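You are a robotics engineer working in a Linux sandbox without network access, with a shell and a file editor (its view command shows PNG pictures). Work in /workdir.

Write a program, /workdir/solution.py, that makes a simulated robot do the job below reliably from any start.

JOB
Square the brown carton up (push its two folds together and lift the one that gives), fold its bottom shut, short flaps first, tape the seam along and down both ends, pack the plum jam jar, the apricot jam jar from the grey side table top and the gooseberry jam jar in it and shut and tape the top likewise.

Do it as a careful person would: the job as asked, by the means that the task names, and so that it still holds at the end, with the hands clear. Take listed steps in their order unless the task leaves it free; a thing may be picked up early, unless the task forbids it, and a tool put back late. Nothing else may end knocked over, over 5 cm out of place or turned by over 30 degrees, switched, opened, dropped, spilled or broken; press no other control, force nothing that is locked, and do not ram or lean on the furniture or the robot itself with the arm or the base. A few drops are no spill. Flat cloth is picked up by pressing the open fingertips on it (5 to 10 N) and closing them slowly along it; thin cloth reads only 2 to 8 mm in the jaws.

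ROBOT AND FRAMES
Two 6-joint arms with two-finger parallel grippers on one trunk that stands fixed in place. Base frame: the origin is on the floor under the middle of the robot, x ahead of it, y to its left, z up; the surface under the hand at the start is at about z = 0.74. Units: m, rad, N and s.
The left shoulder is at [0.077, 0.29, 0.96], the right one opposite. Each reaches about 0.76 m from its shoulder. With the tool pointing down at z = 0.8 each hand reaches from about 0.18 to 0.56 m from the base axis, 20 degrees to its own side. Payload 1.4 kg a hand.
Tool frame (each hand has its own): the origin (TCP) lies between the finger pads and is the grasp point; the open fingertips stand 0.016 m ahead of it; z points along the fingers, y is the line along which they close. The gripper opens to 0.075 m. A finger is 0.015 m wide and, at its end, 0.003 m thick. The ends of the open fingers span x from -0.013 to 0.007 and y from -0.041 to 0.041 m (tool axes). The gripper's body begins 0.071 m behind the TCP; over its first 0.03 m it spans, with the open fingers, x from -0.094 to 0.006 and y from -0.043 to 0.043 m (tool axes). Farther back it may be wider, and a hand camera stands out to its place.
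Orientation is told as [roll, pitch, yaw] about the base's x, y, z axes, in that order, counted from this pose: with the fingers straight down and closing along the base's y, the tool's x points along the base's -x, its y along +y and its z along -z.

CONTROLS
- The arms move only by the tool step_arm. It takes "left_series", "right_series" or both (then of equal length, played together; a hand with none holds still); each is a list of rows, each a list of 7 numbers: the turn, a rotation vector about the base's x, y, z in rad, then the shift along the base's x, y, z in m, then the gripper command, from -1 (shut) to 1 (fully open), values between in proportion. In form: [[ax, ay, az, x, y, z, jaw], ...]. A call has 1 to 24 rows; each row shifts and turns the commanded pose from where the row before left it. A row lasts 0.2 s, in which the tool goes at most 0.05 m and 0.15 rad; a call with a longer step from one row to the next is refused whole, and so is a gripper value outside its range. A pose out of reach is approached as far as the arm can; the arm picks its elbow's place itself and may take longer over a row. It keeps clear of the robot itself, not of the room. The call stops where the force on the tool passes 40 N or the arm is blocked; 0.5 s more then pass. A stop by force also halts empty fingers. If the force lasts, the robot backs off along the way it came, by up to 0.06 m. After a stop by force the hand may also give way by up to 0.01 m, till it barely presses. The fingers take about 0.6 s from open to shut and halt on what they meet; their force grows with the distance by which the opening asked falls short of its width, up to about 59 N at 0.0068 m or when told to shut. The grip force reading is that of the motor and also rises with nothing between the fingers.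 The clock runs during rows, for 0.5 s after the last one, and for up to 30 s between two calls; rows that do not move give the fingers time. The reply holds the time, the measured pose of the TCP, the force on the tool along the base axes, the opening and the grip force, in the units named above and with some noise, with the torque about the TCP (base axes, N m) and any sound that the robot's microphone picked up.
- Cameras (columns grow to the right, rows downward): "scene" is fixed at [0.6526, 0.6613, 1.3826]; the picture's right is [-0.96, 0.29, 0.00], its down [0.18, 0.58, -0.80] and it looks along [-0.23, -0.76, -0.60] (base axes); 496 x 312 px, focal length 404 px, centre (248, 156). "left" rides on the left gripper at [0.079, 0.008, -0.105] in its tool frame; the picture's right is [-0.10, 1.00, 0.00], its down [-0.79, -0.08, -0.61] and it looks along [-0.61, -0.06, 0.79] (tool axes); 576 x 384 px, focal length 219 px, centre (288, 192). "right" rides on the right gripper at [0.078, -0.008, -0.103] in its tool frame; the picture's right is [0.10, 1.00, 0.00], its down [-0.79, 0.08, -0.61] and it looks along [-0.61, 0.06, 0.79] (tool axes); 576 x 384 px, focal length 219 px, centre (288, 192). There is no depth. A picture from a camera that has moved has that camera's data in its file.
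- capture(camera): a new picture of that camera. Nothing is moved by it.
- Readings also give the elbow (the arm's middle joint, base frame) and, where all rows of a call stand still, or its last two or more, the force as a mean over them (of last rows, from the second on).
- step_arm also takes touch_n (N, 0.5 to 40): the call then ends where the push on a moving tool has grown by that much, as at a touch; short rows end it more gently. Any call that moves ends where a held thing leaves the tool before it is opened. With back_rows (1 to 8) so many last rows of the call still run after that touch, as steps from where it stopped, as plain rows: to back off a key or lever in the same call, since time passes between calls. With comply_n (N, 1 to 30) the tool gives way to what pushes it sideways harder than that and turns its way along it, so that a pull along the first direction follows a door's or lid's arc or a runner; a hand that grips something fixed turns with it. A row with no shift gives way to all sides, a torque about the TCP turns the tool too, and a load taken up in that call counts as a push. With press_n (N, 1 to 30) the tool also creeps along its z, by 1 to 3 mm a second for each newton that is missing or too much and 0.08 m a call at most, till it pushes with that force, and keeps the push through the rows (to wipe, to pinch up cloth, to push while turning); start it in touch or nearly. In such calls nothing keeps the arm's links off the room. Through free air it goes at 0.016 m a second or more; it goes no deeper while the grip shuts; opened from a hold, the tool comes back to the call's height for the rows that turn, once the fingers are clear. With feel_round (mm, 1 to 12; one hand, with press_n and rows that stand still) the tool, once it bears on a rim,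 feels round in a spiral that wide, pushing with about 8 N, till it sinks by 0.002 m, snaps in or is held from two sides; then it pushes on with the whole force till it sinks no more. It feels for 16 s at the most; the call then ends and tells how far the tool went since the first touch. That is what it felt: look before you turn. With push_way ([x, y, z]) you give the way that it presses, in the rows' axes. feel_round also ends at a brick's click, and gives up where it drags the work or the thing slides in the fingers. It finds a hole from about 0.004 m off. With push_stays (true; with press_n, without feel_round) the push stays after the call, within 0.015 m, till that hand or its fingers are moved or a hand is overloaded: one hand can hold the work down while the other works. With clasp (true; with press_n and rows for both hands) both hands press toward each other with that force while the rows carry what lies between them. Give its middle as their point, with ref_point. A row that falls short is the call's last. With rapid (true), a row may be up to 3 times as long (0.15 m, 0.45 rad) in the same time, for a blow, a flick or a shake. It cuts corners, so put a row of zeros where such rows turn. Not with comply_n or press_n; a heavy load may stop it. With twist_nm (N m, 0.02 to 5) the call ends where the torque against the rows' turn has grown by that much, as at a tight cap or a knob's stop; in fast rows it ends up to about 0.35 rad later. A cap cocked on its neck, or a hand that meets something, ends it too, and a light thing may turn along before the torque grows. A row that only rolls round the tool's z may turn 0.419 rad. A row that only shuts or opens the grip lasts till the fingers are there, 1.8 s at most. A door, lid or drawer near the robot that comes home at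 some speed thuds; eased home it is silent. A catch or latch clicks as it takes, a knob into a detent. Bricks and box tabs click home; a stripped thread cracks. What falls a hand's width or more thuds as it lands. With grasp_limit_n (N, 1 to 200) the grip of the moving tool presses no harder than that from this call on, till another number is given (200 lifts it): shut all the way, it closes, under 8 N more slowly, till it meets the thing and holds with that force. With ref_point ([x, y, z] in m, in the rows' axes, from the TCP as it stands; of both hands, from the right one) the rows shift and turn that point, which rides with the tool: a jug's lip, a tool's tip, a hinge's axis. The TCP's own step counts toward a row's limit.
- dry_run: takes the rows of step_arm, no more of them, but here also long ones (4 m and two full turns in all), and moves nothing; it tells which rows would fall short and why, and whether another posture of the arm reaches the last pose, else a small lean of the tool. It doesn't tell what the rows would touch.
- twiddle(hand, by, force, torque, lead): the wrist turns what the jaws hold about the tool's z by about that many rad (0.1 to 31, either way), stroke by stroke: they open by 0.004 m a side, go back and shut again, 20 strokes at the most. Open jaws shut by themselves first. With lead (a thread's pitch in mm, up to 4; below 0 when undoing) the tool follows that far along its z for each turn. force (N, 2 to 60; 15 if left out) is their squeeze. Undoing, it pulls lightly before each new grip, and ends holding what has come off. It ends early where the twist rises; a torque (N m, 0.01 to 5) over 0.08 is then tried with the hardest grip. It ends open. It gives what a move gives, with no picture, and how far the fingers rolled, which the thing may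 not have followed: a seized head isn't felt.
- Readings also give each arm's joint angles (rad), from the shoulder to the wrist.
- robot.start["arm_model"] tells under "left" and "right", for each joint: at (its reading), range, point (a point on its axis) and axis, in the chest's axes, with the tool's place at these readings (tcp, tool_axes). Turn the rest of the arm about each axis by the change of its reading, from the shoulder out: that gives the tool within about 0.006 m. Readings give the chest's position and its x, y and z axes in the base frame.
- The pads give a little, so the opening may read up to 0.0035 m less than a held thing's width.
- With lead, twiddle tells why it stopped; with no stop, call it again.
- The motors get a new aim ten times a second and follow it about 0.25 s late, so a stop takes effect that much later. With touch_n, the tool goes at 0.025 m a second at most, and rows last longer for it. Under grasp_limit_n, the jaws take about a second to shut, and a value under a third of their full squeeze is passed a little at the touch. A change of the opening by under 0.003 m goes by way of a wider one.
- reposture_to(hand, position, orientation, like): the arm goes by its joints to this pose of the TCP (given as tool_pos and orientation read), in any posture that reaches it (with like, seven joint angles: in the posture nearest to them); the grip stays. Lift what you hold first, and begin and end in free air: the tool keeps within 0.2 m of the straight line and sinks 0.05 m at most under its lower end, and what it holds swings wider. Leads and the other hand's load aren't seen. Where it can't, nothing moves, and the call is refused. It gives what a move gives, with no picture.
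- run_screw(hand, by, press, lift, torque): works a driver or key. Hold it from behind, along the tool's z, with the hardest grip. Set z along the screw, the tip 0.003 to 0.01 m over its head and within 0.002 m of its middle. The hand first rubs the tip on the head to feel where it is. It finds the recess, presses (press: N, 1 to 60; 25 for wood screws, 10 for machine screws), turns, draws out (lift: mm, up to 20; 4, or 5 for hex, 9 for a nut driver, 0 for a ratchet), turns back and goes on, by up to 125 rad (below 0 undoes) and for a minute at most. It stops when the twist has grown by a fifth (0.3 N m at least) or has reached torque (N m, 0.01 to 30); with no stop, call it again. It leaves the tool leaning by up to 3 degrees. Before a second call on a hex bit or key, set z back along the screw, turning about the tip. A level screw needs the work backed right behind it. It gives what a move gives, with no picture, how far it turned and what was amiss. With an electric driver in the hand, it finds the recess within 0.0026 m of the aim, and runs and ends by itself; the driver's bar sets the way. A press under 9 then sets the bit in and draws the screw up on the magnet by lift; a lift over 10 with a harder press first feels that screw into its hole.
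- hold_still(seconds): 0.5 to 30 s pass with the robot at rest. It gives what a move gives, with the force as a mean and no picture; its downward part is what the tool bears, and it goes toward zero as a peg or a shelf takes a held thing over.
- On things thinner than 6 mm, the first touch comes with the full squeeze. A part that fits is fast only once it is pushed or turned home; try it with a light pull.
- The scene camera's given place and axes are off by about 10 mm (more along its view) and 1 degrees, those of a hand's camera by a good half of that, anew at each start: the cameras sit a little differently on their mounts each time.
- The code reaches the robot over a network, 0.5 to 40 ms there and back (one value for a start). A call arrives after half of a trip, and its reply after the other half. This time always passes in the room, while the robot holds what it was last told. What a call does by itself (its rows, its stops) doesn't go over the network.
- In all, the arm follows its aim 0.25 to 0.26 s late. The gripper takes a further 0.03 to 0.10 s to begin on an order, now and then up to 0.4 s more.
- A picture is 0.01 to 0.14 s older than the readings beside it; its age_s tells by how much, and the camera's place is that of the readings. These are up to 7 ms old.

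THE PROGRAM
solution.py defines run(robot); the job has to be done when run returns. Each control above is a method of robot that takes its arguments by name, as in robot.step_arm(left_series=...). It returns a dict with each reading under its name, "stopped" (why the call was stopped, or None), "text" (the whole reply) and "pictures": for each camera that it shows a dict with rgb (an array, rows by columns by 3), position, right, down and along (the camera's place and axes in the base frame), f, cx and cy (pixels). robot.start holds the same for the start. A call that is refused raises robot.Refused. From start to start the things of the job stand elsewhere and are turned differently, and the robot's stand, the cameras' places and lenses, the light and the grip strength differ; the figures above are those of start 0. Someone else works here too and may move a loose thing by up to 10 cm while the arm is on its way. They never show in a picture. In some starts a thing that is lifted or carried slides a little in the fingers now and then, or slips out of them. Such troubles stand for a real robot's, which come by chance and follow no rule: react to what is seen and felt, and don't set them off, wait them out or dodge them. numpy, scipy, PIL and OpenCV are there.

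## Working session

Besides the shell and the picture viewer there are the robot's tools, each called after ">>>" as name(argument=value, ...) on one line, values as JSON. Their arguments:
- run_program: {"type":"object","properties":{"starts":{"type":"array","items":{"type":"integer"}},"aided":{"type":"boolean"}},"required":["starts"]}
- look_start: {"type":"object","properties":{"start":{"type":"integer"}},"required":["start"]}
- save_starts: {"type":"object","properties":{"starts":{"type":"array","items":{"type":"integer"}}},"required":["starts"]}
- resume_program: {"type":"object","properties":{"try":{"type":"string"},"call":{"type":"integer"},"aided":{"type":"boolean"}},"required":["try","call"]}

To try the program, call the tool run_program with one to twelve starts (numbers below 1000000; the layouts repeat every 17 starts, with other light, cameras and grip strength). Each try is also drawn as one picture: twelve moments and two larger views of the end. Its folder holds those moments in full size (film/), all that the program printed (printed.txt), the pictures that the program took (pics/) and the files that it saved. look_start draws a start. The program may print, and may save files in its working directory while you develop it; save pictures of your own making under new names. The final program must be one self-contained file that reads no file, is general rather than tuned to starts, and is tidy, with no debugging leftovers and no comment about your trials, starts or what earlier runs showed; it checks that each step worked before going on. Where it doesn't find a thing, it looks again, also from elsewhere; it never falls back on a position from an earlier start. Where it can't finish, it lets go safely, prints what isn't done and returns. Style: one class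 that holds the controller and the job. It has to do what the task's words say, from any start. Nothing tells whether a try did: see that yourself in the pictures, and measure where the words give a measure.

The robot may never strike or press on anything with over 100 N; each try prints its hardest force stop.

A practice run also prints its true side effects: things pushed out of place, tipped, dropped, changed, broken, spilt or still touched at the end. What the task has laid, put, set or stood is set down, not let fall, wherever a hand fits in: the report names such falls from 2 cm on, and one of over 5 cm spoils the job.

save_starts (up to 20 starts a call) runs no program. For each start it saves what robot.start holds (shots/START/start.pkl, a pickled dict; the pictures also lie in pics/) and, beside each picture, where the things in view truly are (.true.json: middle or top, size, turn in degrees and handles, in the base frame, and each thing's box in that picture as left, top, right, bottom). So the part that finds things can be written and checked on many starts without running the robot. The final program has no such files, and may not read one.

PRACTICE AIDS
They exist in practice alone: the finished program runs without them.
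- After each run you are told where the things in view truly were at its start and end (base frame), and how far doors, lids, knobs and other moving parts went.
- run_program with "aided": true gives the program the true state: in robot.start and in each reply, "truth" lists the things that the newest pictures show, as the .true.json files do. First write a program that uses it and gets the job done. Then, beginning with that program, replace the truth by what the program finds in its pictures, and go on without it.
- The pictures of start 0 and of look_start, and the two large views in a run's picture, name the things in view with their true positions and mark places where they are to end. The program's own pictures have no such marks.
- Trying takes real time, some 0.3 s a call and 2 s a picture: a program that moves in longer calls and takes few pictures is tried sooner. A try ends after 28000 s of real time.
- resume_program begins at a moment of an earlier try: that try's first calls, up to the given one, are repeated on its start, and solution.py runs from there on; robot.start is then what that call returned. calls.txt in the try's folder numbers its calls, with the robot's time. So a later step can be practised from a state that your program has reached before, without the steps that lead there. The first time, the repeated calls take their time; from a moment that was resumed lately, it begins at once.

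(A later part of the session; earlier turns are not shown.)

```bash
cd /workdir; cat src/d_carton.py src/e_flaps.py
```

```text
    # ------------------------------------------------------------ squaring and turning the carton

    def at(self, *local):
        return self.origin + self.axes @ vec(*local)

    def feel(self, hand, p, R, point):
        """Press lightly on what lies at a pose. Returns how much higher it is than thought."""
        self.go(**{hand: [(p + 0.005 * UP, R)]}, step=0.008)
        self.go(**{hand: [(p - 0.001 * UP, R)]}, step=0.002, pushes={hand: -3 * UP}, rest=1)
        high = -self.lag(hand, point)[2] - 0.001
        self.go(**{hand: [(p + (high + 0.005) * UP, R)]}, step=0.003, pushes={hand: np.zeros(3)}); print('feel',hand,'%.1f'%(high*1000))
        return np.clip(high, -0.006, 0.008)

    def plan_hook(self, angles, other):
        """Poses at which the lower right finger comes to the free fold and has it at each angle, and that fingertip."""
        u, v = self.axes[:, 0], self.axes[:, 1]
        radii = np.interp(angles, np.radians([20, 60]), [0.135, 0.122])
        arc = np.stack([-LONG / 2 - radii * np.cos(angles) - CARD * np.sin(angles), 0 * angles,
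                        CARD + radii * np.sin(angles) - CARD * np.cos(angles)], 1)
        arc = np.vstack([arc[0] + (-0.02, 0, 0.035), arc[0] + (-0.02, 0, -0.003), arc])
        azimuth, tilt, roll, across = grid(bearing(u) + np.arange(-0.6, 0.61, 0.1), np.arange(0.3, 1.0, 0.05),
                                           (-np.pi / 2, np.pi / 2), (-0.02, -0.01, 0, 0.01))
        R = leaning(azimuth, tilt, roll)
        tip = TIP - np.sign(R[:, 2, 1, None]) * Y * 0.0315
        offset = across[:, None] * v - 0.01 * np.abs(R[:, :, 0] @ u)[:, None] * u - spin(R, tip)
        hook = self.origin + arc @ self.axes.T + offset[:, None]
        cost = 0.8 * np.abs(azimuth - bearing(u)) + 2 * np.abs(tilt - 0.4) + 10 * np.abs(across + 0.02)
        i = self.choose('the free fold', 'right', hook, R[:, None], cost, width=0.06, tips=False, ignore=['carton'],
                        enough=0.015, other=other)
        print('hook',azimuth[i]-bearing(u),tilt[i],across[i])
        return hook[i], R[i], tip[i]

    def plan_pin(self):
        """The pose at which the shut left fingertips touch the edge of the upper short flap."""
        v = self.axes[:, 1]
        azimuth, tilt, roll = grid(bearing(v) + np.arange(-0.3, 0.31, 0.05), np.arange(0.55, 1.0, 0.05), (-np.pi / 2, np.pi / 2))
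        R = leaning(azimuth, tilt, roll)
        edge = self.at(-0.02, -0.114, 0.008) - (np.abs(v @ R[:, :, :2]) @ (0.01, 0.003))[:, None] * v - R @ TIP
        i = self.choose('the lower flap', 'left', edge[:, None] + np.array([0.03 * UP + 0.012 * v, -0.009 * v, 0.012 * v]), R[:, None],
                        2 * np.abs(azimuth - bearing(v)) + 2 * tilt, tips=False, ignore=['carton', 'arm'], enough=0.003)
        print('pin',azimuth[i]-bearing(v),tilt[i])
        return edge[i], R[i]

    def pin_lower_layer(self, edge, R):
        """Set the left fingertips on the narrow strip of the lower flap that the upper one leaves bare."""
        v = self.axes[:, 1]
        if self.opening > FLAT:
            self.travel('left', edge - 0.015 * v + 0.02 * UP, R, jaw=-1.0)
            self.go(left=[(edge - 0.008 * v + 0.002 * UP, R), (edge + 0.004 * v + 0.002 * UP, R), (edge + 0.004 * v - 0.004 * UP, R)], step=0.004)
            return
        self.travel('left', edge + 0.014 * v + 0.03 * UP, R, jaw=-1.0)
        self.confirm_carton('left')
        edge = edge + self.feel('left', edge + 0.014 * v + 0.0052 * UP, R, TIP) * UP
        for _ in range(3):
            self.go(left=[(edge - 0.01 * v + 0.011 * UP, R), (edge - 0.01 * v, R)], step=0.005)
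            self.settle('left', within=0.0007, tries=3); self.show('left')
            self.go(left=[(edge + 0.004 * v, R)], step=0.002)
            self.settle('left', tries=2); self.show('left')
            self.go(left=[(edge + 0.0055 * v - 0.004 * UP, R)], step=0.0015); self.show('left')
            self.stay(4, pushes={'left': -7 * UP + 0.7 * v}); self.show('left'); self.spy('left')
            sunk = 0.004 + self.lag('left')[2]; print('sunk',sunk)
            if 0 < sunk < 0.0048:
                return
            self.stay(2, pushes={'left': np.zeros(3)})
            self.shift('left', 0.012 * UP - 0.003 * v, step=0.004)
            edge = edge + 0.004 * v
        raise Slipped('the lower flap could not be held')

    def push_fold(self):
        """Hold the lower layer, lift the free fold and push it toward the other one, so far that it springs back to square."""
        u, v, pin = self.axes[:, 0], self.axes[:, 1], self.plan_pin()
        shares = vec(0, 0, 0.025, 0.05, 0.08, 0.11, 0.15, 0.22, 0.33, 0.44, 0.55, 0.66, 0.78, 0.89, 1)
        angles = self.opening + (np.radians(135) - self.opening) * shares
        hook, R, tip = self.plan_hook(angles, self.posture('left', *pin)); show=lambda:(self.show('right',pt=tip),self.show('left'))
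        self.travel('right', hook[0], R, jaw=0.6)
        self.confirm_carton('right')
        if self.opening == FLAT:
            hook = hook + self.feel('right', hook[1], R, tip) * UP
        self.go(right=[(hook[1] + 0.003 * UP, R)], step=0.005)
        self.settle('right', tries=2)
        self.pin_lower_layer(*pin)
        self.stay(4, pushes={'left': -14 * UP + v})
        self.go(right=[(hook[2], R)], step=0.003)
        slid = 0.0
        for p, angle in zip(hook[2:], angles):
            force = np.interp(angle, np.radians([20, 35, 60, 90]), [5.0, 4.0, 2.5, 1.5])
            self.go(right=[(p + slid * u, R)], step=0.004 + 0.003 * angle, rest=int(angle < 0.4),
                    pushes={'right': force * (u - (angle > 1.5) * UP), 'left': -14 * UP + v - 0.3 * force * u}); show()
            if angle < 0.4:
                slid -= self.lag('right', tip) @ u; print('slid %.1f'%(slid*1000))
            if 0.2<angle<0.25 or 0.5<angle<0.6: self.spy('left')
            if slid > 0.025:
                break
        else:
            self.robot.hold_still(seconds=20)
            self.go(right=[(p + slid * u, R) for p in hook[-2:1 + np.searchsorted(angles, 1.4):-1]], step=0.015, pushes={'right': np.zeros(3)})
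            self.opening = np.pi / 2
        self.shift('right', -0.04 * u + 0.02 * UP, pushes={'right': np.zeros(3)})
        self.stay(2, pushes={'left': np.zeros(3)})
        self.shift('left', -0.03 * v + 0.02 * UP, step=0.008)

    def square_up(self):
        if self.opening == FLAT:
            self.place_flat(); self.ck('placed')
        if self.opening < np.radians(82):
            self.push_fold()
            self.refind_carton(); self.ck('opened')
        if self.opening < np.radians(82):
            raise Unfinished('the carton sprang back')
        self.square = True

    def middle(self):
        return self.at(-SHORT / 2 * np.cos(self.opening), 0, CARD + SHORT / 2 * np.sin(self.opening))

    def panel(self, name):
        """Middle of a flap's crease (or of a wall), and the directions along, outward and to its inner face."""
        origin, axes = carton_panels(self.opening, self.flaps)[name][:2]
        return self.at(*origin), self.axes @ axes

    def corners(self):
        return self.origin + np.vstack(carton_pieces(self.opening, self.flaps)) @ self.axes.T

    def flap_grips(self, hand, name):
        """Poses at which the fingers can pinch a flap by its edge, and their costs."""
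        crease, axes = self.panel(name)
        along, out, inner = axes.T
        askew, flip, aside = (a[:, None] for a in grid(np.arange(-0.9, 0.91, 0.1), (-1, 1), (-0.03, 0, 0.03)))
        p, R = crease + 0.055 * out + aside * along, frame(np.tan(askew) * along - out, y=flip * inner)
        shape = hand_balls(hand, 0.056)
        free = (self.carton_distance(p[:, None] + shape[:, :3] @ np.swapaxes(R, 1, 2)) - shape[:, 3]).min(1) > 0.003
        return p[free], R[free], (0.5 * np.abs(askew) + 3 * np.abs(aside))[free, 0]

    def carry_carton(self, end, spot, direction):
        """Take the carton by a flap of one end and stand it with that end up, at a spot, its long side in a direction."""
        middle, corners = self.middle(), self.corners()
        out = self.axes[:, 1] * (1 if end == 'top' else -1)
        rise = np.arccos(np.clip(out[2], -1, 1)) * unit(np.cross(out, UP))
        risen = vec(0, 0.25, 0.5, 0.75, 1, 1, 1)[:, None]
        lift = vec(0, 0.012, 0.025, 0.03, 0.03, 0.02, 0) * (1 if out[2] < 0.7 else 0.5)
        nearest = (direction - bearing(turn(rise) @ self.axes[:, 0]) + np.pi / 2) % np.pi - np.pi / 2
        holds = [(wall, 0.0) for wall in WALLS]
        if abs(out[2]) < 0.5:
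            holds += product([max(WALLS, key=lambda wall: self.panel(wall)[0][2])], (0.15, 0.3, 0.45, 0.6))
        plans = []
        for yaw, moved in product((nearest, nearest - np.sign(nearest) * np.pi), (vec(0, 0, 0, 0.2, 0.6, 1, 1), vec(0, 0.1, 0.4, 0.7, 0.9, 1, 1))):
            M = turn(moved[:, None] * yaw * UP) @ turn(risen * rise)
            swung = (corners - middle) @ np.swapaxes(M, 1, 2)
            centres = middle + moved[:, None] * (vec(*spot[:2], 0) - middle)
            centres[:, 2] = TABLE + lift - swung[..., 2].min(1)
            squeeze = min([0.015] + [distance(centres[1:, None] + swung[1:]).min() for distance in self.obstacles.values()])
            for hand, (wall, ahead) in product(HANDS, holds):
                p, R, cost = self.flap_grips(hand, (wall, end))
                places, turns = centres + spin(M, p[:, None] - middle), M @ R[:, None]
                ends = places[:, [0, -1]] - 0.042 * turns[:, [0, -1]][..., 2]
                backed = eased(hand, ends, turns[:, [0, -1]])
                backed[:, 0], turns[:, 0] = (turn(ahead * unit(rise)) @ a[:, 0] for a in (backed, turns))
                places = np.concatenate([ends[:, :1], places, ends[:, 1:]], 1)
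                turns = np.concatenate([backed[:, :1], turns, backed[:, 1:]], 1)
                score, i = self.best(hand, places, turns, cost + 0.2 * abs(yaw) + 0.4 * (wall in WALLS[1::2])
                                     + 2 * ahead - 30 * squeeze, 0.05, ignore=['carton', 'arm'])
                if i is not None:
                    plans.append((score, hand, list(zip(places[i], turns[i])), M[-1], centres[-1], (wall, ahead, yaw, moved[2], cost[i], squeeze)))
        if not plans:
            raise Unfinished('no flap to carry the carton by is in reach')
        score, hand, path, M, centre, why = max(plans, key=lambda plan: plan[0]); print('carry',hand,'%.2f'%score,why[0],f(np.array(why[1:]),3))
        self.park(OTHER[hand])
        self.travel(hand, *path[0], jaw=0.5)
        self.confirm_carton(hand)
        self.go(**{hand: path[1:2]}, step=0.01)
        self.stay(6, jaws={hand: -1.0}); self.show(hand)
        if self.width(hand) < 0.0005:
            raise Slipped('the fingers missed the flap')
        self.take_up(hand, 'carton', 0.0, TIP, TIP, [])
        self.go(**{hand: path[2:-2]}, step=0.012, swing=0.06)
        self.go(**{hand: path[-2:-1]}, step=0.005)
        self.release(hand, 0.056)
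        self.origin, self.axes = centre + M @ (self.origin - middle), M @ self.axes
        self.go(**{hand: path[-1:]}, step=0.01)

    def turn_over(self):
        """Lift the carton between two fingertips on its long sides, below and beside its centre of gravity,
        so that it swings most of the way round, and roll it down onto its bottom."""
        top, way = self.seam()
        across, spot = np.cross(way, UP), vec(*top[:2], TABLE)
        stages = np.array([(0.04, 0.046, 0.018, 0), (0.04, 0.046, 0, 0), (0.065, 0.202, 0, 0.5), (0.065, 0.186, 0, 0.5),
                           (0.015, 0.181, 0, 0.75), (-0.04, 0.155, 0, 1), (-0.045, 0.122, 0, 1), (-0.045, 0.122, 0.022, 1)])
        pivots = spot + stages[:, :1] * way + stages[:, 1:2] * UP
        paths, other, toward = {}, None, {'left': -across, 'right': across}
        for hand in HANDS:
            R = leaning(*grid(np.arange(-np.pi, np.pi, 0.15), np.arange(0.5, 1.5, 0.1), np.arange(-np.pi, np.pi, np.pi / 6)))
            shape = hand_balls(hand, 0)
            R = R[(((shape[:, :3] - TIP) @ np.swapaxes(R, 1, 2)) @ toward[hand] + shape[:, 3]).max(1) < -0.004]
            k, rolled = grid(np.arange(len(R)), (0, -0.3, 0.3, -0.6, 0.6))
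            R = turn(rolled[:, None, None] * stages[:, 3:] * across) @ R[k, None]
            off = SHORT / 2 + CARD + 0.008 * np.abs(R[..., 0] @ across) + stages[:, 2]
            p = pivots - off[..., None] * toward[hand] - R @ TIP
            cost = np.abs(R[:, 0, :, 2] @ toward[hand] - 0.75) + 2 * np.abs(np.abs(R[:, 0, :, 0] @ across) - 0.3) + np.abs(rolled)
            i = self.choose('a long wall', hand, p, R, cost, ignore=['carton'] + ['arm'] * (other is None), other=other)
            paths[hand], other = list(zip(p[i], R[i])), self.posture(hand, p[i], R[i]); print('tip',hand,rolled[i],f(R[i,0,:,2]@np.column_stack([way,across,UP]),2),f(R[i,0,:,1]@np.column_stack([way,across,UP]),2))
        for hand in HANDS:
            self.travel(hand, *paths[hand][0], jaw=-1.0)
        self.confirm_carton('right')
        self.go(**{h: paths[h][1:2] for h in HANDS}, step=0.006)
        self.settle(*HANDS, within=0.003, tries=2)
        self.stay(4, pushes={h: 4 * toward[h] for h in HANDS}); self.show(*HANDS)
        self.go(**{h: paths[h][2:3] for h in HANDS}, step=0.008, rest=5); self.show(*HANDS); self.spy('left')
        self.go(**{h: paths[h][3:-1] for h in HANDS}, step=0.006, rest=1); self.show(*HANDS); self.spy('left')
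        self.stay(2, pushes={h: np.zeros(3) for h in HANDS})
        self.go(**{h: paths[h][-1:] for h in HANDS}, step=0.008)
        M = turn(np.pi * across)
        self.origin, self.axes = spot + M @ (self.origin - top), M @ self.axes

    # ------------------------------------------------------------ flaps

    def seam(self):
        """Middle of the upper face, and the direction along it from the right hand's end to the left hand's."""
        along = self.axes[:, 0]
        return self.middle() + (DEEP + CARD) / 2 * UP, along * np.sign(along @ (shoulder('left') - self.middle()))

    def upper_flaps(self):
        """The short flaps and the long flaps that are uppermost, each by the hand that folds it."""
        end, way = 'top' if self.axes[2, 1] > 0 else 'bottom', self.seam()[1]
        short = sorted(('left', 'right'), key=lambda wall: self.panel(wall)[1][:, 2] @ way)
        long = sorted(('front', 'back'), key=lambda wall: self.panel(wall)[1][:, 2] @ np.cross(way, UP))
        return [{hand: (wall, end) for hand, wall in zip(HANDS, walls)} for walls in (short, long)]

    def flap_axes(self, name, angle):
        return self.axes @ carton_panels(self.opening, {name: angle})[name][1]

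    def plan_stroke(self, hand, name, angles, aside, leans, cost, flaps, other=None, radius=0.057, widths=PADS_APART):
        """Poses at which the outer pad holds a flap at each angle. The candidates (rows) lean ahead and sideways."""
        along, _, inward = self.panel(name[0])[1].T
        origin, axes = carton_panels(self.opening, {name: angles})[name][:2]
        _, out, inner = np.moveaxis(self.axes @ axes, -1, 0)
        ahead, sideways, flip = (np.broadcast_to(a, (len(cost), len(angles)))[..., None] for a in leans)
        R = frame(np.tan(ahead) * inward + np.tan(sideways) * along - UP, y=flip * (inward * np.cos(ahead) + UP * np.sin(ahead)))
        lead = CARD / 2 + 0.008 * np.abs(np.sum(R[..., 0] * inner, -1)) + 0.003 * np.maximum(-np.sum(flip * R[..., 1] * inner, -1), 0)
        p = self.at(*origin) + radius * out + aside - lead[..., None] * inner - spin(R, TIP - flip * Y * np.reshape(widths, (-1, 1)) / 2)
        i = self.choose(f'the {" ".join(name)} flap', hand, p, R, cost, PADS_APART, 0.006, tips=False, other=other,
                        flaps=flaps, ignore=['arm'] if other is None else [])
        print('stroke',hand,name,f(np.r_[ahead[i,-1],sideways[i,-1],flip[i,-1]],1))
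        return list(zip(p[i], R[i]))

    def straddle(self, plans):
        """Bring the fingers down wide on both sides of upright flaps, and narrow them for the stroke."""
        for hand, ((p, R), *_) in plans.items():
            self.travel(hand, p + 0.035 * UP, R, jaw=jaw_for(0.056))
        self.confirm_carton(hand)
        self.go(**{h: plan[:1] for h, plan in plans.items()}, step=0.007)
        if max((self.pose(h)[0] - self.aimed(h)[0]) @ UP for h in plans) > 0.008:
            raise Unfinished('a finger came down on the edge of a flap')
        self.settle(*plans)
        self.stay(3, jaws={h: jaw_for(PADS_APART) for h in plans})

    def strokes(self, names, angles, plans, force, steps):
        """Push flaps through planned steps. The hands wait for each other, and their sideways pushes cancel."""
        def needed(angle):
            return force * np.interp(angle, np.radians([-5, 0, 6, 20]), [0, 0.2, 0.6, 1])

        def reached(hand, k):
            return angles[hand][k] - self.lag(hand) @ self.flap_axes(names[hand], angles[hand][k])[:, 2] / 0.057

        for k in steps:
            for attempt in range(5):
                pushes = {}
                for h in names:
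                    was = reached(h, k - (attempt == 0))
                    push = self.exerted(h) @ self.flap_axes(names[h], was)[:, 2] + needed(angles[h][k]) - needed(was)
                    pushes[h] = np.clip(push, 0.6 * needed(angles[h][k]), 1.5 * force) * self.flap_axes(names[h], angles[h][k])[:, 2]
                if len(names) == 2:
                    h = max(names, key=lambda h: angles[h][k])
                    out, limit = self.flap_axes(names[h], angles[h][k])[:, 1], 0.45 * np.linalg.norm(pushes[h])
                    pushes[h] = pushes[h] + out * np.clip(-sum(pushes.values())[:2] @ out[:2] / (out[:2] @ out[:2] + 0.1), -limit, limit)
                    levers = {h: self.aimed(h)[0] + self.aimed(h)[1] @ TIP - self.middle() for h in names}
                    twist = sum(np.cross(levers[h], pushes[h])[2] for h in names)
                    apart = sum(abs(levers[h] @ self.panel(names[h][0])[1][:, 2]) for h in names)
                    for h in names:
                        limit = 0.3 * np.linalg.norm(pushes[h])
                        pushes[h] = pushes[h] + np.cross(UP, self.panel(names[h][0])[1][:, 2]) * np.clip(twist / apart, -limit, limit)
                self.go(**{h: plans[h][k:k + 1] for h in names}, step=0.004, pushes=pushes)
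                print('   ',k,*['%s %d>%d'%(h[0],np.degrees(angles[h][k]),np.degrees(reached(h,k)))+f(self.exerted(h)@self.flap_axes(names[h],reached(h,k)),1) for h in names],file=LOG)
                if all(reached(h, k) > angles[h][k] - 0.08 for h in names):
                    break
            else:
                raise Unfinished('a flap does not give')
            self.flaps.update({names[h]: SPRINGBACK * angles[h][k] for h in names})

    def fold_short(self):
        """Fold both short flaps at once. They spring half way back."""
        names = self.upper_flaps()[0]
        angles = np.radians([-5, 0, 6, 13, 20, 28, 37, 47, 58, 70, 80, 90, 99])
        flaps, plans, other = {name: np.maximum(angles, 0) for name in names.values()}, {}, None
        for hand in ('right', 'left'):
            ahead, sideways, flip = grid(np.arange(0.2, 1.05, 0.1) if hand == 'left' else [0.0], np.arange(-0.9, 0.91, 0.1), (-1, 1))
            aside = np.clip(0.05 * (self.opening - np.pi / 2), -0.01, 0.01) * self.panel(names[hand][0])[1][:, 0]
            plans[hand] = self.plan_stroke(hand, names[hand], angles, aside, (ahead[:, None], sideways[:, None], flip[:, None]),
                                           np.abs(ahead - 0.6) + 0.5 * np.abs(sideways), flaps, other)
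            other = np.array([self.posture(hand, *pose) for pose in plans[hand]])
        self.straddle(plans)
        self.strokes(names, {h: angles for h in HANDS}, plans, 4.5, range(1, len(angles)))
        self.go(**{h: plans[h][11:6:-1] + [(plans[h][7][0] + 0.015 * UP, plans[h][7][1])] for h in HANDS}, step=0.008,
                pushes={h: np.zeros(3) for h in HANDS})

    def overfold(self, name):
        """Pinch a half folded short flap against its wall, so far that it springs back to shut."""
        along, _, inward = self.panel(name[0])[1].T
        angles = np.radians([40, 55, 70, 85, 100, 115, 130, 140, 155])
        radii = vec(0.065, 0.06, 0.06, 0.06, 0.06, 0.058, 0.055, 0.052, 0.05)
        reach, heights = radii * np.sin(angles), radii * np.cos(angles) + 0.003
        widths = np.minimum(0.075, reach + CARD + vec(1, 1, 1, 1, 1, 0.01, 0.004, 0, 0))
        sideways, flip, ease = grid(np.arange(-0.3, 0.31, 0.1), (-1, 1), np.arange(0, 0.5, 0.1))
        R = frame(np.tan(sideways)[:, None] * along - UP, y=flip[:, None] * inward)[:, None]
        tips = (self.panel(name)[0] + (reach + CARD / 2)[:, None] * inward + heights[:, None] * UP
                + 0.035 * np.sign(R[..., 0] @ along)[..., None] * along)
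        outward = unit(np.cross(tips - shoulder('right'), UP)) * (ease[:, None] * np.maximum(heights, 0) / heights[0])[..., None]
        R = turn(outward) @ R
        p = tips - spin(R, TIP + (flip[:, None] * widths / 2)[..., None] * Y)
        i = self.choose(f'the {" ".join(name)} flap', 'right', p, R, np.abs(sideways) + 0.7 * ease, 0.075, ignore=['carton'])
        path = list(zip(p[i], R[i])); print('pinch',sideways[i],flip[i],ease[i])
        self.travel('right', path[0][0] + 0.005 * UP, path[0][1], jaw=1.0)
        self.go(right=path[:1], step=0.008)
        self.settle('right')
        self.go(right=path[1:5], step=0.005, pushes={'right': -3 * UP})
        for pose, width, force in zip(path[5:], widths[5:], (3, 3, 1.5, 1.5)):
            self.go(right=[pose], step=0.005, jaws={'right': jaw_for(width)}, pushes={'right': -force * UP}, rest=1)
        self.robot.hold_still(seconds=20)
        self.go(right=path[4:5], step=0.008, jaws={'right': 1.0}, pushes={'right': np.zeros(3)})
        self.go(right=[path[2], (path[0][0] + 0.005 * UP, path[0][1])], step=0.012)
        self.flaps[name] = np.pi / 2

    def fold_long(self, short=None):
        """Fold both long flaps, the near one ahead, and keep them down under the two fingertips of the left hand.
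        A short flap that would spring up is first pressed down, till the near flap covers it."""
        names, way = self.upper_flaps()[1], self.seam()[1]
        near = np.radians([-5, 0, 6, 12, 18, 25, 33, 42, 50, 58, 66, 77, 88])
        far = np.radians([-5, 0, 6, 12, 18, 25, 33, 40, 42, 42, 43, 48, 55, 62, 69, 76, 83, 90])
        wait = len(near) if short else 0
        angles = {'right': np.r_[near, [np.pi / 2] * (wait + len(far) - len(near))], 'left': far}
        flaps, plans = {short: np.radians(104)} if short else {}, {}
        sense = np.sign(self.panel(names['left'][0])[1][:, 0] @ way)
        sideways, flip = grid(np.arange(0.4, 1.15, 0.1), (-1, 1))
        flaps.update({names['right']: np.maximum(angles['right'][wait:], 0), names['left']: np.maximum(far, 0)})
        plans['left'] = self.plan_stroke('left', names['left'], far, 0.065 * way,
                                         (0.0, -sense * sideways[:, None], flip[:, None]), np.abs(sideways - 0.9), flaps)
        other = np.array([self.aim['left']] * wait + [self.posture('left', *pose) for pose in plans['left']])
        flaps.update({names['right']: np.maximum(angles['right'], 0), names['left']: np.r_[np.zeros(wait), np.maximum(far, 0)]})
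        ahead, sideways, flip = grid(np.arange(0.2, 1.05, 0.1), np.arange(-0.3, 0.71, 0.1), (-1, 1))
        share = np.interp(angles['right'], np.radians([0, 60]), [0.3, 1])
        plans['right'] = self.plan_stroke('right', names['right'], angles['right'], (0.01 if short else 0.037) * way,
                                          (ahead[:, None] * share, -sense * sideways[:, None], flip[:, None]),
                                          np.abs(ahead - 0.5) + np.abs(sideways - (0.4 if short else 0.2)), flaps, other, 0.054,
                                          np.where(angles['right'] < np.pi / 2, PADS_APART, 0))
        if short:
            flaps.update({names['right']: np.maximum(near, 0) * (near < 0.9), names['left']: 0.0})
            pressing = self.plan_pressing(short, flaps, np.array([self.posture('right', *pose) for pose in plans['right'][:wait]]))
        across = np.cross(way, UP)
        if short:
            self.travel('left', *pressing[0], jaw=-1.0)
            self.go(left=pressing[1:], step=0.005, pushes={'left': -5 * UP})
            self.stay(4, pushes={'left': -15 * UP - 2.5 * across}); self.show('left')
            self.flaps[short] = np.pi / 2
        moving = {h: names[h] for h in (('right',) if short else HANDS)}
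        self.straddle({h: plans[h] for h in moving})
        self.strokes(moving, angles, plans, 7.0, range(1, len(near)))
        self.go(right=plans['right'][-1:], step=0.003, jaws={'right': -1.0}, pushes={'right': -9 * UP + 2 * across})
        self.flaps[names['right']] = np.pi / 2
        if short:
            self.go(left=pressing[:1], step=0.008, pushes={'left': np.zeros(3)})
            self.straddle({'left': plans['left']})
            self.stay(3, pushes={'right': -17 * UP + 3.5 * across})
        self.strokes({'left': names['left']}, angles, plans, 7.0, range(len(near) - wait + bool(short), len(far) - 1))
        self.go(left=plans['left'][-1:], step=0.003, pushes={'left': -13 * UP}, rest=1); self.show(*HANDS); self.look('left'); self.state()
        self.flaps[names['left']] = np.pi / 2
        p, R = plans['right'][-1]
        self.go(right=[(p - 0.06 * R[:, 2], R)], step=0.01, pushes={'right': np.zeros(3)})
        p, R = plans['left'][-1]
        turns = turn(np.arange(0, 0.6, 0.05)[:, None] * unit(np.cross(R[:, 2], -UP))) @ R
        places = p + R @ TIP - turns @ TIP
        i = self.choose('the seam', 'left', places[:, None], turns[:, None], 3 * np.abs(turns[:, 2, 2] + 0.89), PADS_APART, ignore=['carton', 'arm']); print('steep',np.arccos(-turns[i,2,2]))
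        self.go(left=[(places[i], turns[i])], swing=0.05); self.show('left')

    def plan_pressing(self, name, flaps, other):
        """Poses that take a half folded short flap down onto the jars under the shut fingers, clear of the other hand."""
        way, angles = self.seam()[1], np.radians([25, 50, 70, 90, 104])
        tips = self.panel(name)[0] + 0.05 * self.flap_axes(name, angles)[..., 1] + 0.02 * np.cross(way, UP) + 0.005 * UP
        askew, tilt, roll = grid(np.arange(-0.3, 0.91, 0.15), np.arange(0.3, 0.9, 0.1), np.arange(-3, 3) * np.pi / 6)
        R = leaning(bearing(-way) + askew, tilt, roll)[:, None]
        p = tips[np.minimum(np.arange(len(other)) + 2, 4)] - R @ TIP
        i = self.choose(f'the {" ".join(name)} flap', 'left', p, R, 2 * np.abs(tilt - 0.45) + 0.3 * np.abs(askew - 0.3),
                        enough=0.012, tips=False, other=other, flaps=flaps)
        print('press',askew[i],tilt[i],roll[i])
        return [(tip - R[i, 0] @ TIP, R[i, 0]) for tip in tips]
```

```bash
cd /workdir; cat src/f_tape.py src/g_jars.py src/h_layout.py
```

```text
    # ------------------------------------------------------------ the tape gun

    def note_gun(self, middle, axes):
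        self.gun = middle, axes
        self.obstacles['gun'] = lambda P: gun_distance((P - middle) @ axes)

    def gun_grips(self, middles, axes):
        """Poses over and round the handle of a gun that lies in any number of ways."""
        return (middles + axes @ GUN_GRIP)[:, None] + vec(0.07, 0)[:, None] * UP, (axes @ GUN_IN_TOOL)[:, None]

    def ready_gun(self):
        """Drag the gun by its roll till it lies out of the way, with its handle handy."""
        for _ in range(4):
            self.refind_gun()
            middle, axes = self.gun
            roll, outline = middle + axes @ ROLL, (GUN_BALLS[:, :3] - ROLL) @ axes.T
            x, y, angle = grid(np.arange(-0.15, 0.16, 0.03), np.arange(-0.15, 0.16, 0.03), np.arange(-1.95, 2, 0.15))
            by = np.column_stack([x, y, 0 * x])
            share = np.linspace(0.2, 1, 5)[:, None, None]
            swept = (roll + share * by)[:, :, None] + outline @ np.swapaxes(turn(share * angle[:, None] * UP), -1, -2)
            room = np.min([distance(swept) for name, distance in self.obstacles.items() if name != 'gun'], 0) - GUN_BALLS[:, 3]
            apart = (self.carton_distance(swept) - GUN_BALLS[:, 3]).min(2)
            cost = 3 * np.hypot(x, y) + 0.15 * np.abs(angle) + 10 * np.maximum(0.06 - apart[-1], 0)
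            cost += 10 * np.maximum(0.16 - (self.off_station(swept[-1]) - GUN_BALLS[:, 3]).min(1), 0)
            cost += 9 * ((room.min((0, 2)) < 0.015) | (apart.min(0) < 0.02) | (self.inside_strip(roll + by) < 0.04))
            cost += 30 * np.maximum(0.015 - (trunk_distance(swept[-1] + 0.07 * UP) - GUN_BALLS[:, 3]).min(1), 0)
            cost -= 0.5 * (np.hypot(x, y) + np.abs(angle) < 0.01)
            turned = turn(angle[:, None] * UP) @ axes
            i = self.choose('the tape gun', 'right', *self.gun_grips(roll + by - turned @ ROLL, turned), cost, 0.056, ignore=['gun', 'arm'])
            if np.hypot(x[i], y[i]) + abs(angle[i]) < 0.01:
                return
            self.drag('gun', roll + 0.025 * UP, by[i], angle[i], 4.0, 0.05, pinch=True)
            self.note_gun(roll + by[i] - turned[i] @ ROLL, turned[i])
        raise Unfinished('the tape gun could not be turned to hand')

    def take_gun(self):
        """Grip the lying gun by its handle and lift it."""
        def grip():
            return self.gun[0] + self.gun[1] @ GUN_GRIP, self.gun[1] @ GUN_IN_TOOL.T

        was, R = grip()
        self.travel('right', was + 0.07 * UP, R, jaw=0.5)
        if not self.spot_gun([self.look('right')]):
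            self.confirm_gun('right')
        p, R = grip(); print('     regrip',f((p-was)*1000,1))
        if np.linalg.norm(p - was) > 0.02:
            raise Slipped('the tape gun is not where it was')
        self.go(right=[(p + 0.05 * UP, R), (p, R)], step=0.012)
        self.settle('right')
        self.stay(6, jaws={'right': -1.0}); self.show('right')
        if not 0.016 < self.width('right') < 0.03:
            raise Slipped('the fingers missed the handle of the tape gun')
        middle, roller = (GUN_IN_TOOL @ (point - GUN_GRIP) for point in (vec(0.03, -0.005, 0), ROLLER))
        self.take_up('right', 'gun', 4.0, middle, roller, np.column_stack([(GUN_BALLS[:, :3] - GUN_GRIP) @ GUN_IN_TOOL.T, GUN_BALLS[:, 3]]))
        self.shift('right', 0.06 * UP, step=0.008)

    def gun_pose(self, roller, way, lean):
        """Tool pose with the roller at a place and the gun's handle raised by lean from the way it is drawn."""
        R = frame(np.cross(UP, way), x=-np.cos(lean) * way - np.sin(lean) * UP) @ GUN_IN_TOOL.T
        return roller - R @ self.held['right']['point'], R

    def roller(self):
        p, R = self.pose('right')
        return p + R @ self.held['right']['point']

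    def plan_steadying(self, top, way, gun_postures):
        """Poses that bring one pad of the left hand down on the far flap, clear of the passing gun."""
        across = np.cross(way, UP)
        azimuth, tilt, roll, along = grid(bearing(-across) + np.arange(-0.2, 0.91, 0.1), np.arange(0.6, 1.15, 0.1),
                                          (-np.pi / 2, np.pi / 2), (0.0, 0.02, 0.04, 0.06, 0.075))
        R = leaning(azimuth, tilt, roll)
        upper = np.sign(R[:, 2, 1, None]) * Y * 0.0375
        p = top + along[:, None] * way + 0.052 * across - spin(R, TIP + upper)
        lower = (p + spin(R, TIP - upper * 1.1) - top) @ across - 0.01 * np.abs(R[:, :, 0] @ across)
        p = np.repeat(p[:, None], len(gun_postures), 1)
        i = self.choose('the far flap, beside the gun,', 'left', p, R[:, None], 9 * (lower < SHORT / 2 + CARD + 0.004) + 3 * np.abs(along - 0.04), 0.075, 0.02,
                        ignore=['carton'], other=gun_postures)
        print('steady',f(np.r_[azimuth[i]-bearing(-across),tilt[i],roll[i],along[i],lower[i]],3))
        return [(p[i, 0] + 0.02 * UP + 0.012 * across, R[i]), (p[i, 0] + 0.008 * UP, R[i]), (p[i, 0], R[i])]

    def tape_seam(self):
        """Draw one strip up the end wall, along the seam and down the other end wall."""
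        top, way = self.seam()
        radius, half, press = ROLLER_RADIUS, LONG / 2 + CARD, 6.0

        def pose(x, z, lean):
            return self.gun_pose(top + x * way + z * UP, way, np.radians(lean))

        def draw(x, z, lean, push=None, step=0.005, rest=0, counter=None):
            pushes = {} if push is None else {'right': push[0] * way + push[1] * UP}
            paths = {'right': [pose(x, z, lean)]}
            if counter is not None:
                pushes['left'], paths['left'] = counter[0] * way + counter[1] * UP, [self.aimed('left')]
            self.go(**paths, step=step, swing=0.05, pushes=pushes, rest=rest); Taper(self,top,way).rep('%d %d'%(x*1000,z*1000))
            return (self.roller() - top) @ way, (self.roller() - top) @ UP

        ahead = [(-0.03, radius, 90), (0.01, radius, 80), (0.05, radius, 68), (half, radius, 50), (half + radius, -0.05, 48), (half + 0.045, -0.03, 59)]
        steadying = self.plan_steadying(top, way, np.array([self.posture('right', *pose(*a)) for a in ahead]))
        start = -half - radius
        self.travel('right', *pose(start - 0.02, -0.05, 97))
        draw(start - 0.006, -0.05, 97)
        self.settle('right')
        for start in start + vec(0, 0.006, 0.012, 0.018):
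            draw(start, -0.05, 97, (press, 0), rest=4, counter=(-2, -19))
            if self.exerted('right') @ way > 0.6 * press:
                break
        self.heard.clear()
        wall = draw(start, -0.003, 97, (press, 1))[0]
        if 'rip' not in self.heard:
            draw(wall - 0.03, -0.003, 97, (0, 0), counter=(0, -12))
            raise Unfinished('the tape did not catch on the end wall')
        draw(wall + 0.002, radius + 0.008, 97, (1.2, 0), 0.003)
        edge = wall + radius - 0.004
        draw(edge + 0.006, radius + 0.008, 97, (0.3, 0), 0.003, counter=(0, -12))
        draw(edge + 0.008, radius, 97, (0.3, -press), 0.002)
        level = draw(-0.03, radius, 90)[1]; self.ck('half')
        self.shift('left', -0.04 * self.aimed('left')[1][:, 2], step=0.008, pushes={'left': np.zeros(3)})
        self.travel('left', *steadying[0], jaw=1.0)
        self.go(left=steadying[1:], step=0.004)
        self.stay(3, pushes={'left': -11 * UP})
        x = draw(half - 0.022, level, 54)[0]
        x = draw(2 * half - 0.032 - x, level, 50)[0]; self.ck('edge')
        draw(x, level, 50, (0, -0.5), rest=2)
        draw(half + radius + 0.004, level, 48, (0, 0), 0.003)
        draw(half + radius + 0.004, -0.012, 47, (0, 0), 0.003)
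        self.settle('right', within=0.002)
        draw(half + radius - 0.003, -0.014, 47, (-press, -0.5), 0.001, rest=2, counter=(3, -11))
        wall = draw(half + radius - 0.003, -0.055, 47, (-press, -1))[0]; self.ck('down')
        draw(wall, -0.055, 59)
        draw(wall + 0.006, -0.055, 59, (0, 0), 0.002, rest=2, counter=(0, -11))
        draw(wall + 0.04, -0.03, 59)
        self.go(left=steadying[1::-1], step=0.006, pushes={'left': np.zeros(3)})
        self.park('left')
        self.go(right=[pose(wall + 0.035, 0.05, 59), pose(0.0, 0.06, 65)], step=0.012, swing=0.05)

    def check_tape(self):
        """Look at both ends: the strip has to show along the seam and down the end wall."""
        way = self.seam()[1]
        views = [self.look_at(hand, self.corners()[::5], facing=-SIDE[hand] * way) for hand in HANDS]
        if not self.spot_carton(views):
            self.refind_carton()
        top, way = self.seam()
        for view in views:
            end = -SIDE[view['name']] * way
            corner, aside = top + (LONG / 2 + CARD) * end, np.linspace(-0.015, 0.015, 5)[:, None, None] * np.cross(way, UP)
            seam, wall = np.linspace(top, corner - 0.01 * end, 12), np.linspace(corner - 0.008 * UP, corner - 0.025 * UP, 6)
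            for line in [seam] + [wall] * int(unit(view['place'] - corner) @ end > 0.2):
                taped, shown = (votes(view, colour, line + aside).mean() for colour in ('tape', 'card')); print('     tape',view['name'],len(line),'%.2f %.2f'%(taped,shown),'%.2f'%(unit(view['place'] - corner) @ end))
                if shown > 0.5 and taped < 0.35 * shown:
                    raise Unfinished('the tape does not lie as it should')

    # ------------------------------------------------------------ the jars

    def note_jar(self, name, foot):
        self.jars[name] = foot
        self.obstacles[name] = lambda P: post_distance(P, foot, JAR_RADIUS, foot[2] + JAR_HEIGHT)

    def jar_grips(self, hand, feet, hold):
        """Poses over and round jars at some feet, with level jaws: the number of the foot, places, axes and cost."""
        tilt, height, short = hold
        k, askew = grid(np.arange(len(feet)), np.arange(-0.9, 0.91, 0.3) * (1 if tilt else 2))
        R = leaning(bearing(feet[k] - shoulder(hand)) + askew, tilt, 0)
        p = feet[k] - short * np.cross(R[:, :, 1], UP)
        return k, p[:, None] + (height + vec(0.055, 0))[:, None] * UP, R[:, None], 0.2 * np.abs(askew)

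    def plan_take(self, hand, name, hold):
        _, p, R, cost = self.jar_grips(hand, self.jars[name][None], hold)
        score, i = self.best(hand, p, R, cost, 0.075, 0.012, ignore=[name, 'arm'])
        return score, None if i is None else (p[i], R[i, 0])

    def take_jar(self, hand, name, hold):
        """Go for a jar, make sure from above that it still stands there, and lift it."""
        for _ in range(3):
            take = self.plan_take(hand, name, hold)[1]
            if take is None:
                break
            self.travel(hand, take[0][0], take[1], jaw=1.0)
            if self.refind_jar(name, hand) < 0.012:
                break
        take = self.plan_take(hand, name, hold)[1]
        if take is None:
            raise Slipped(f'the {name} jar has been moved')
        (above, around), R = take
        self.travel(hand, above, R)
        self.go(**{hand: [(around, R)]}, step=0.012)
        self.settle(hand, within=0.002)
        self.stay(5, jaws={hand: -1.0}); self.show(hand)
        if abs(self.width(hand) - 0.05) > 0.005:
            raise Slipped(f'the fingers missed the {name} jar')
        foot = (self.jars[name] - around) @ R
        middle = foot + JAR_HEIGHT / 2 * R[2]
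        self.take_up(hand, name, 1.0, middle, foot, (*middle, 0.036))
        self.go(**{hand: [(above, R)]}, step=0.012); self.show(hand)

    def move_jar(self, name, spots, costs):
        """Stand a jar on the best of some spots."""
        plans = []
        for hand, hold in product(HANDS, HOLDS):
            score, take = self.plan_take(hand, name, hold)
            if take:
                k, p, R, cost = self.jar_grips(hand, spots, hold)
                more, i = self.best(hand, p, R, cost + costs[k], 0.075, ignore=[name, 'arm'])
                if i is not None:
                    plans.append((score + more - 0.3 * hold[0], hand, hold, spots[k[i]], p[i], R[i, 0]))
        if not plans:
            raise Unfinished(f'the {name} jar is out of reach')
        score, hand, hold, spot, (above, around), R = max(plans, key=lambda plan: plan[0]); print('move',name,hand,hold[0],f(self.jars[name],3),f(spot,3),'%.2f'%score)
        self.park(OTHER[hand])
        self.take_jar(hand, name, hold)
        self.travel(hand, above, R)
        self.go(**{hand: [(around, R)]}, step=0.008)
        self.release(hand, 0.075)
        self.note_jar(name, spot)
        self.go(**{hand: [(above, R)]})

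    def free_spots(self, name):
        """Places on the table where a jar has room."""
        origin, axes, low, high = self.strip
        spots = origin + np.transpose(grid(*(np.arange(a + 0.04, b - 0.03, 0.025) for a, b in zip(low, high)), [0.0])) @ axes.T
        middles = spots + 0.03 * UP
        room = [distance(middles) for other, distance in self.obstacles.items() if other != name] + [self.carton_distance(middles)]
        return spots[np.min(room, 0) > 0.055]

    def plan_packing(self, slot):
        """How high to hold a jar, and poses that take it over the flaps and down into its slot."""
        (top, way), (along, aside, facing) = self.seam(), slot
        across = np.cross(way, UP)
        foot = vec(*top[:2], TABLE + 2 * CARD) + along * way + aside * across
        inside = foot + 0.3 * (vec(*top[:2], foot[2]) + 0.02 * way - foot)
        height, ease, askew = grid((0.056, 0.061, 0.066), (0.1, 0.2, 0.3), (-0.1, 0, 0.1))
        feet = np.array([inside + 0.177 * UP, inside + 0.13 * UP, inside + 0.09 * UP, foot + 0.045 * UP, foot])
        R = frame(-UP, x=turn((facing + askew)[:, None] * UP) @ way)[:, None]
        R = eased('right', feet, R, (ease[:, None] * vec(1, 0.4, 0, 0, 0))[..., None])
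        p = feet + height[:, None, None] * R[..., 2] * -1
        i = self.choose('the inside of the carton', 'right', p, R, 30 * height + ease + np.abs(askew), 0.06, 0.008, ignore=['arm'])
        return height[i], list(zip(p[i], R[i])), foot

    def pack_jar(self, name, slot):
        height, path, foot = self.plan_packing(slot); print('pack',name,height)
        if np.linalg.norm((self.jars[name] - foot)[:2]) < 0.015:
            del self.obstacles[name]
            return
        if self.plan_take('right', name, (0.0, height, 0))[1] is None:
            spots = self.free_spots(name)
            reach = np.linalg.norm((spots - shoulder('right'))[:, :2], axis=1)
            spots = spots[(reach > 0.28) & (reach < 0.47)]
            tight = np.min([distance(spots + 0.03 * UP) for distance in (*self.obstacles.values(), self.carton_distance)], 0)
            self.move_jar(name, spots, np.linalg.norm(spots - self.jars[name], axis=1) - 12 * np.minimum(tight, 0.1))
        self.park('left')
        self.take_jar('right', name, (0.0, height, 0))
        self.travel('right', *path[0])
        self.settle('right', within=0.002)
        self.go(right=path[1:-1], step=0.01)
        self.settle('right', within=0.0015); self.show('right')
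        self.go(right=path[-1:], step=0.007)
        if abs(self.width('right') - 0.05) > 0.005:
            raise Slipped(f'the {self.let_go("right")} slipped out of the fingers')
        self.release('right', 0.06)
        self.jars[name] = foot
        del self.obstacles[name]
        self.go(right=path[-2:0:-1], step=0.015)

    # ------------------------------------------------------------ making room

    def note_leaflet(self, foot, axes):
        self.leaflet = foot, axes
        self.obstacles['leaflet'] = lambda P: leaflet_distance((P - foot) @ axes)
        self.obstacles['counter'] = lambda P: counter_distance((P - foot) @ axes)

    def flat_outline(self):
        return self.origin + np.transpose(grid(np.linspace(-0.24, 0.1, 5), np.linspace(-0.118, 0.118, 3), [0.01])) @ self.axes.T

    def note_strip(self):
        """The part of the table that is sure to be there: where the things lie, up to the leaflet's foot."""
        foot, axes = self.leaflet
        things = (np.vstack([self.flat_outline(), *self.jars.values(), self.gun[0]]) - foot) @ axes
        left = np.sign((shoulder('left') - foot) @ axes[:, 0])
        ends = things[:, 0].min() - (0.07 if left > 0 else 0.25), things[:, 0].max() + (0.25 if left > 0 else 0.07)
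        self.strip = foot, axes, vec(ends[0], things[:, 1].min() - 0.01), vec(ends[1], 0.03)

    def inside_strip(self, P):
        foot, axes, low, high = self.strip
        return -box_distance(((P - foot) @ axes)[..., :2], low, high)

    def plan_station(self):
        """Where both hands can work on the standing carton: at the right arm's best reach, its seam toward the left
        shoulder, well on the table and with room for the gun before the leaflet."""
        angles = np.radians(np.arange(15, 43))
        spots = (shoulder('right') + 0.42 * np.array([heading(a) for a in angles])) * (1, 1, 0) + TABLE * UP
        ways = unit((shoulder('left') - spots) * (1, 1, 0))
        inside = self.inside_strip(spots + LONG / 2 * ways)
        room = self.obstacles['leaflet'](spots - 0.25 * ways + 0.16 * UP)
        i = np.argmin(np.abs(angles - 0.5) + 10 * np.maximum(0.015 - inside, 0) + 10 * np.maximum(0.04 - room, 0))
        self.station = spots[i], bearing(ways[i]); print('station',np.degrees(angles[i]),f(spots[i],3),'inside %.3f room %.3f'%(inside[i],room[i]))

    def off_station(self, P):
        """Level distance from the place of the standing carton."""
        half = vec(LONG, SHORT) / 2
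        return box_distance(((P - self.station[0]) @ turn(self.station[1] * UP))[..., :2], -half, half)

    def plan_flat(self):
        """The shift that brings the flat carton far enough from the trunk to be squared and stood up."""
        x, y = grid(np.arange(-0.1, 0.31, 0.01), np.arange(-0.2, 0.21, 0.01))
        by = np.column_stack([x, y, 0 * x])
        place, outline = self.origin + by, self.flat_outline() + by[:, None]
        room = np.minimum(self.obstacles['leaflet'](outline) - 0.03, self.obstacles['gun'](outline) - 0.01).min(1)
        room = np.minimum(room, self.obstacles['gun'](outline[:, 1]) - 0.06)
        beyond = np.max([np.linalg.norm((place - shoulder(h))[:, :2], axis=1) for h in HANDS], 0) - 0.7
        cost = (np.hypot(x, y) + 4 * np.maximum(0.465 - place[:, 0], 0) + 4 * np.maximum(beyond, 0)
                + 20 * np.maximum(-room, 0) + 20 * np.maximum(-self.inside_strip(outline).min(1), 0))
        return by[cost.argmin()]

    def clear_jars(self, by):
        """Stand the jars aside that are where the carton will be dragged, squared or worked on."""
        zones = [(self.origin + share * by, self.axes, vec(-0.24, -0.118), vec(0.1, 0.118)) for share in (0, 0.5)]
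        zones += [(self.origin + by, self.axes, vec(-0.32, -0.14), vec(0.17, 0.14))]
        zones += [(self.station[0], turn(self.station[1] * UP), vec(-0.25, -0.19), vec(0.25, 0.15))]

        def room(P):
            return np.min([box_distance(((P - origin) @ axes)[..., :2], low, high) for origin, axes, low, high in zones], 0)

        def clear(name):
            spots = self.free_spots(name)
            tight = np.min([distance(spots + 0.03 * UP) for other, distance in self.obstacles.items() if other != name], 0)
            costs = 3 * np.linalg.norm(spots - self.jars[name], axis=1) - 10 * np.minimum(tight, 0.075)
            costs += np.where(room(spots) < 0.045, 2 + 8 * np.maximum(np.linalg.norm(spots - shoulder('left'), axis=1) - 0.65, 0), 0)
            self.move_jar(name, spots, costs)

        for _ in range(12):
            in_way = [name for name in JARS if room(self.jars[name]) < 0.03]
            if not in_way:
                return
            free = [name for name in in_way if any(self.plan_take(h, name, hold)[1] for h in HANDS for hold in HOLDS)]
            name = max(free or in_way, key=lambda name: np.linalg.norm(self.jars[name] - shoulder('left')))
            self.persist(lambda: clear(name), lambda: self.refind_jar(name, self.nearer(self.jars[name])), 4)
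        raise Unfinished('the jars could not be cleared away')

    def place_flat(self):
        for _ in range(4):
            by = self.plan_flat()
            self.clear_jars(by)
            if np.linalg.norm(by) < 0.025:
                return
            self.drag('carton', self.at(0.02, 0, 0.01), by + 0.008 * unit(by), 0.0, 4.0, 0.075)
            self.origin = self.origin + by
            self.refind_carton()
        raise Unfinished('the flat carton could not be dragged into reach')
```

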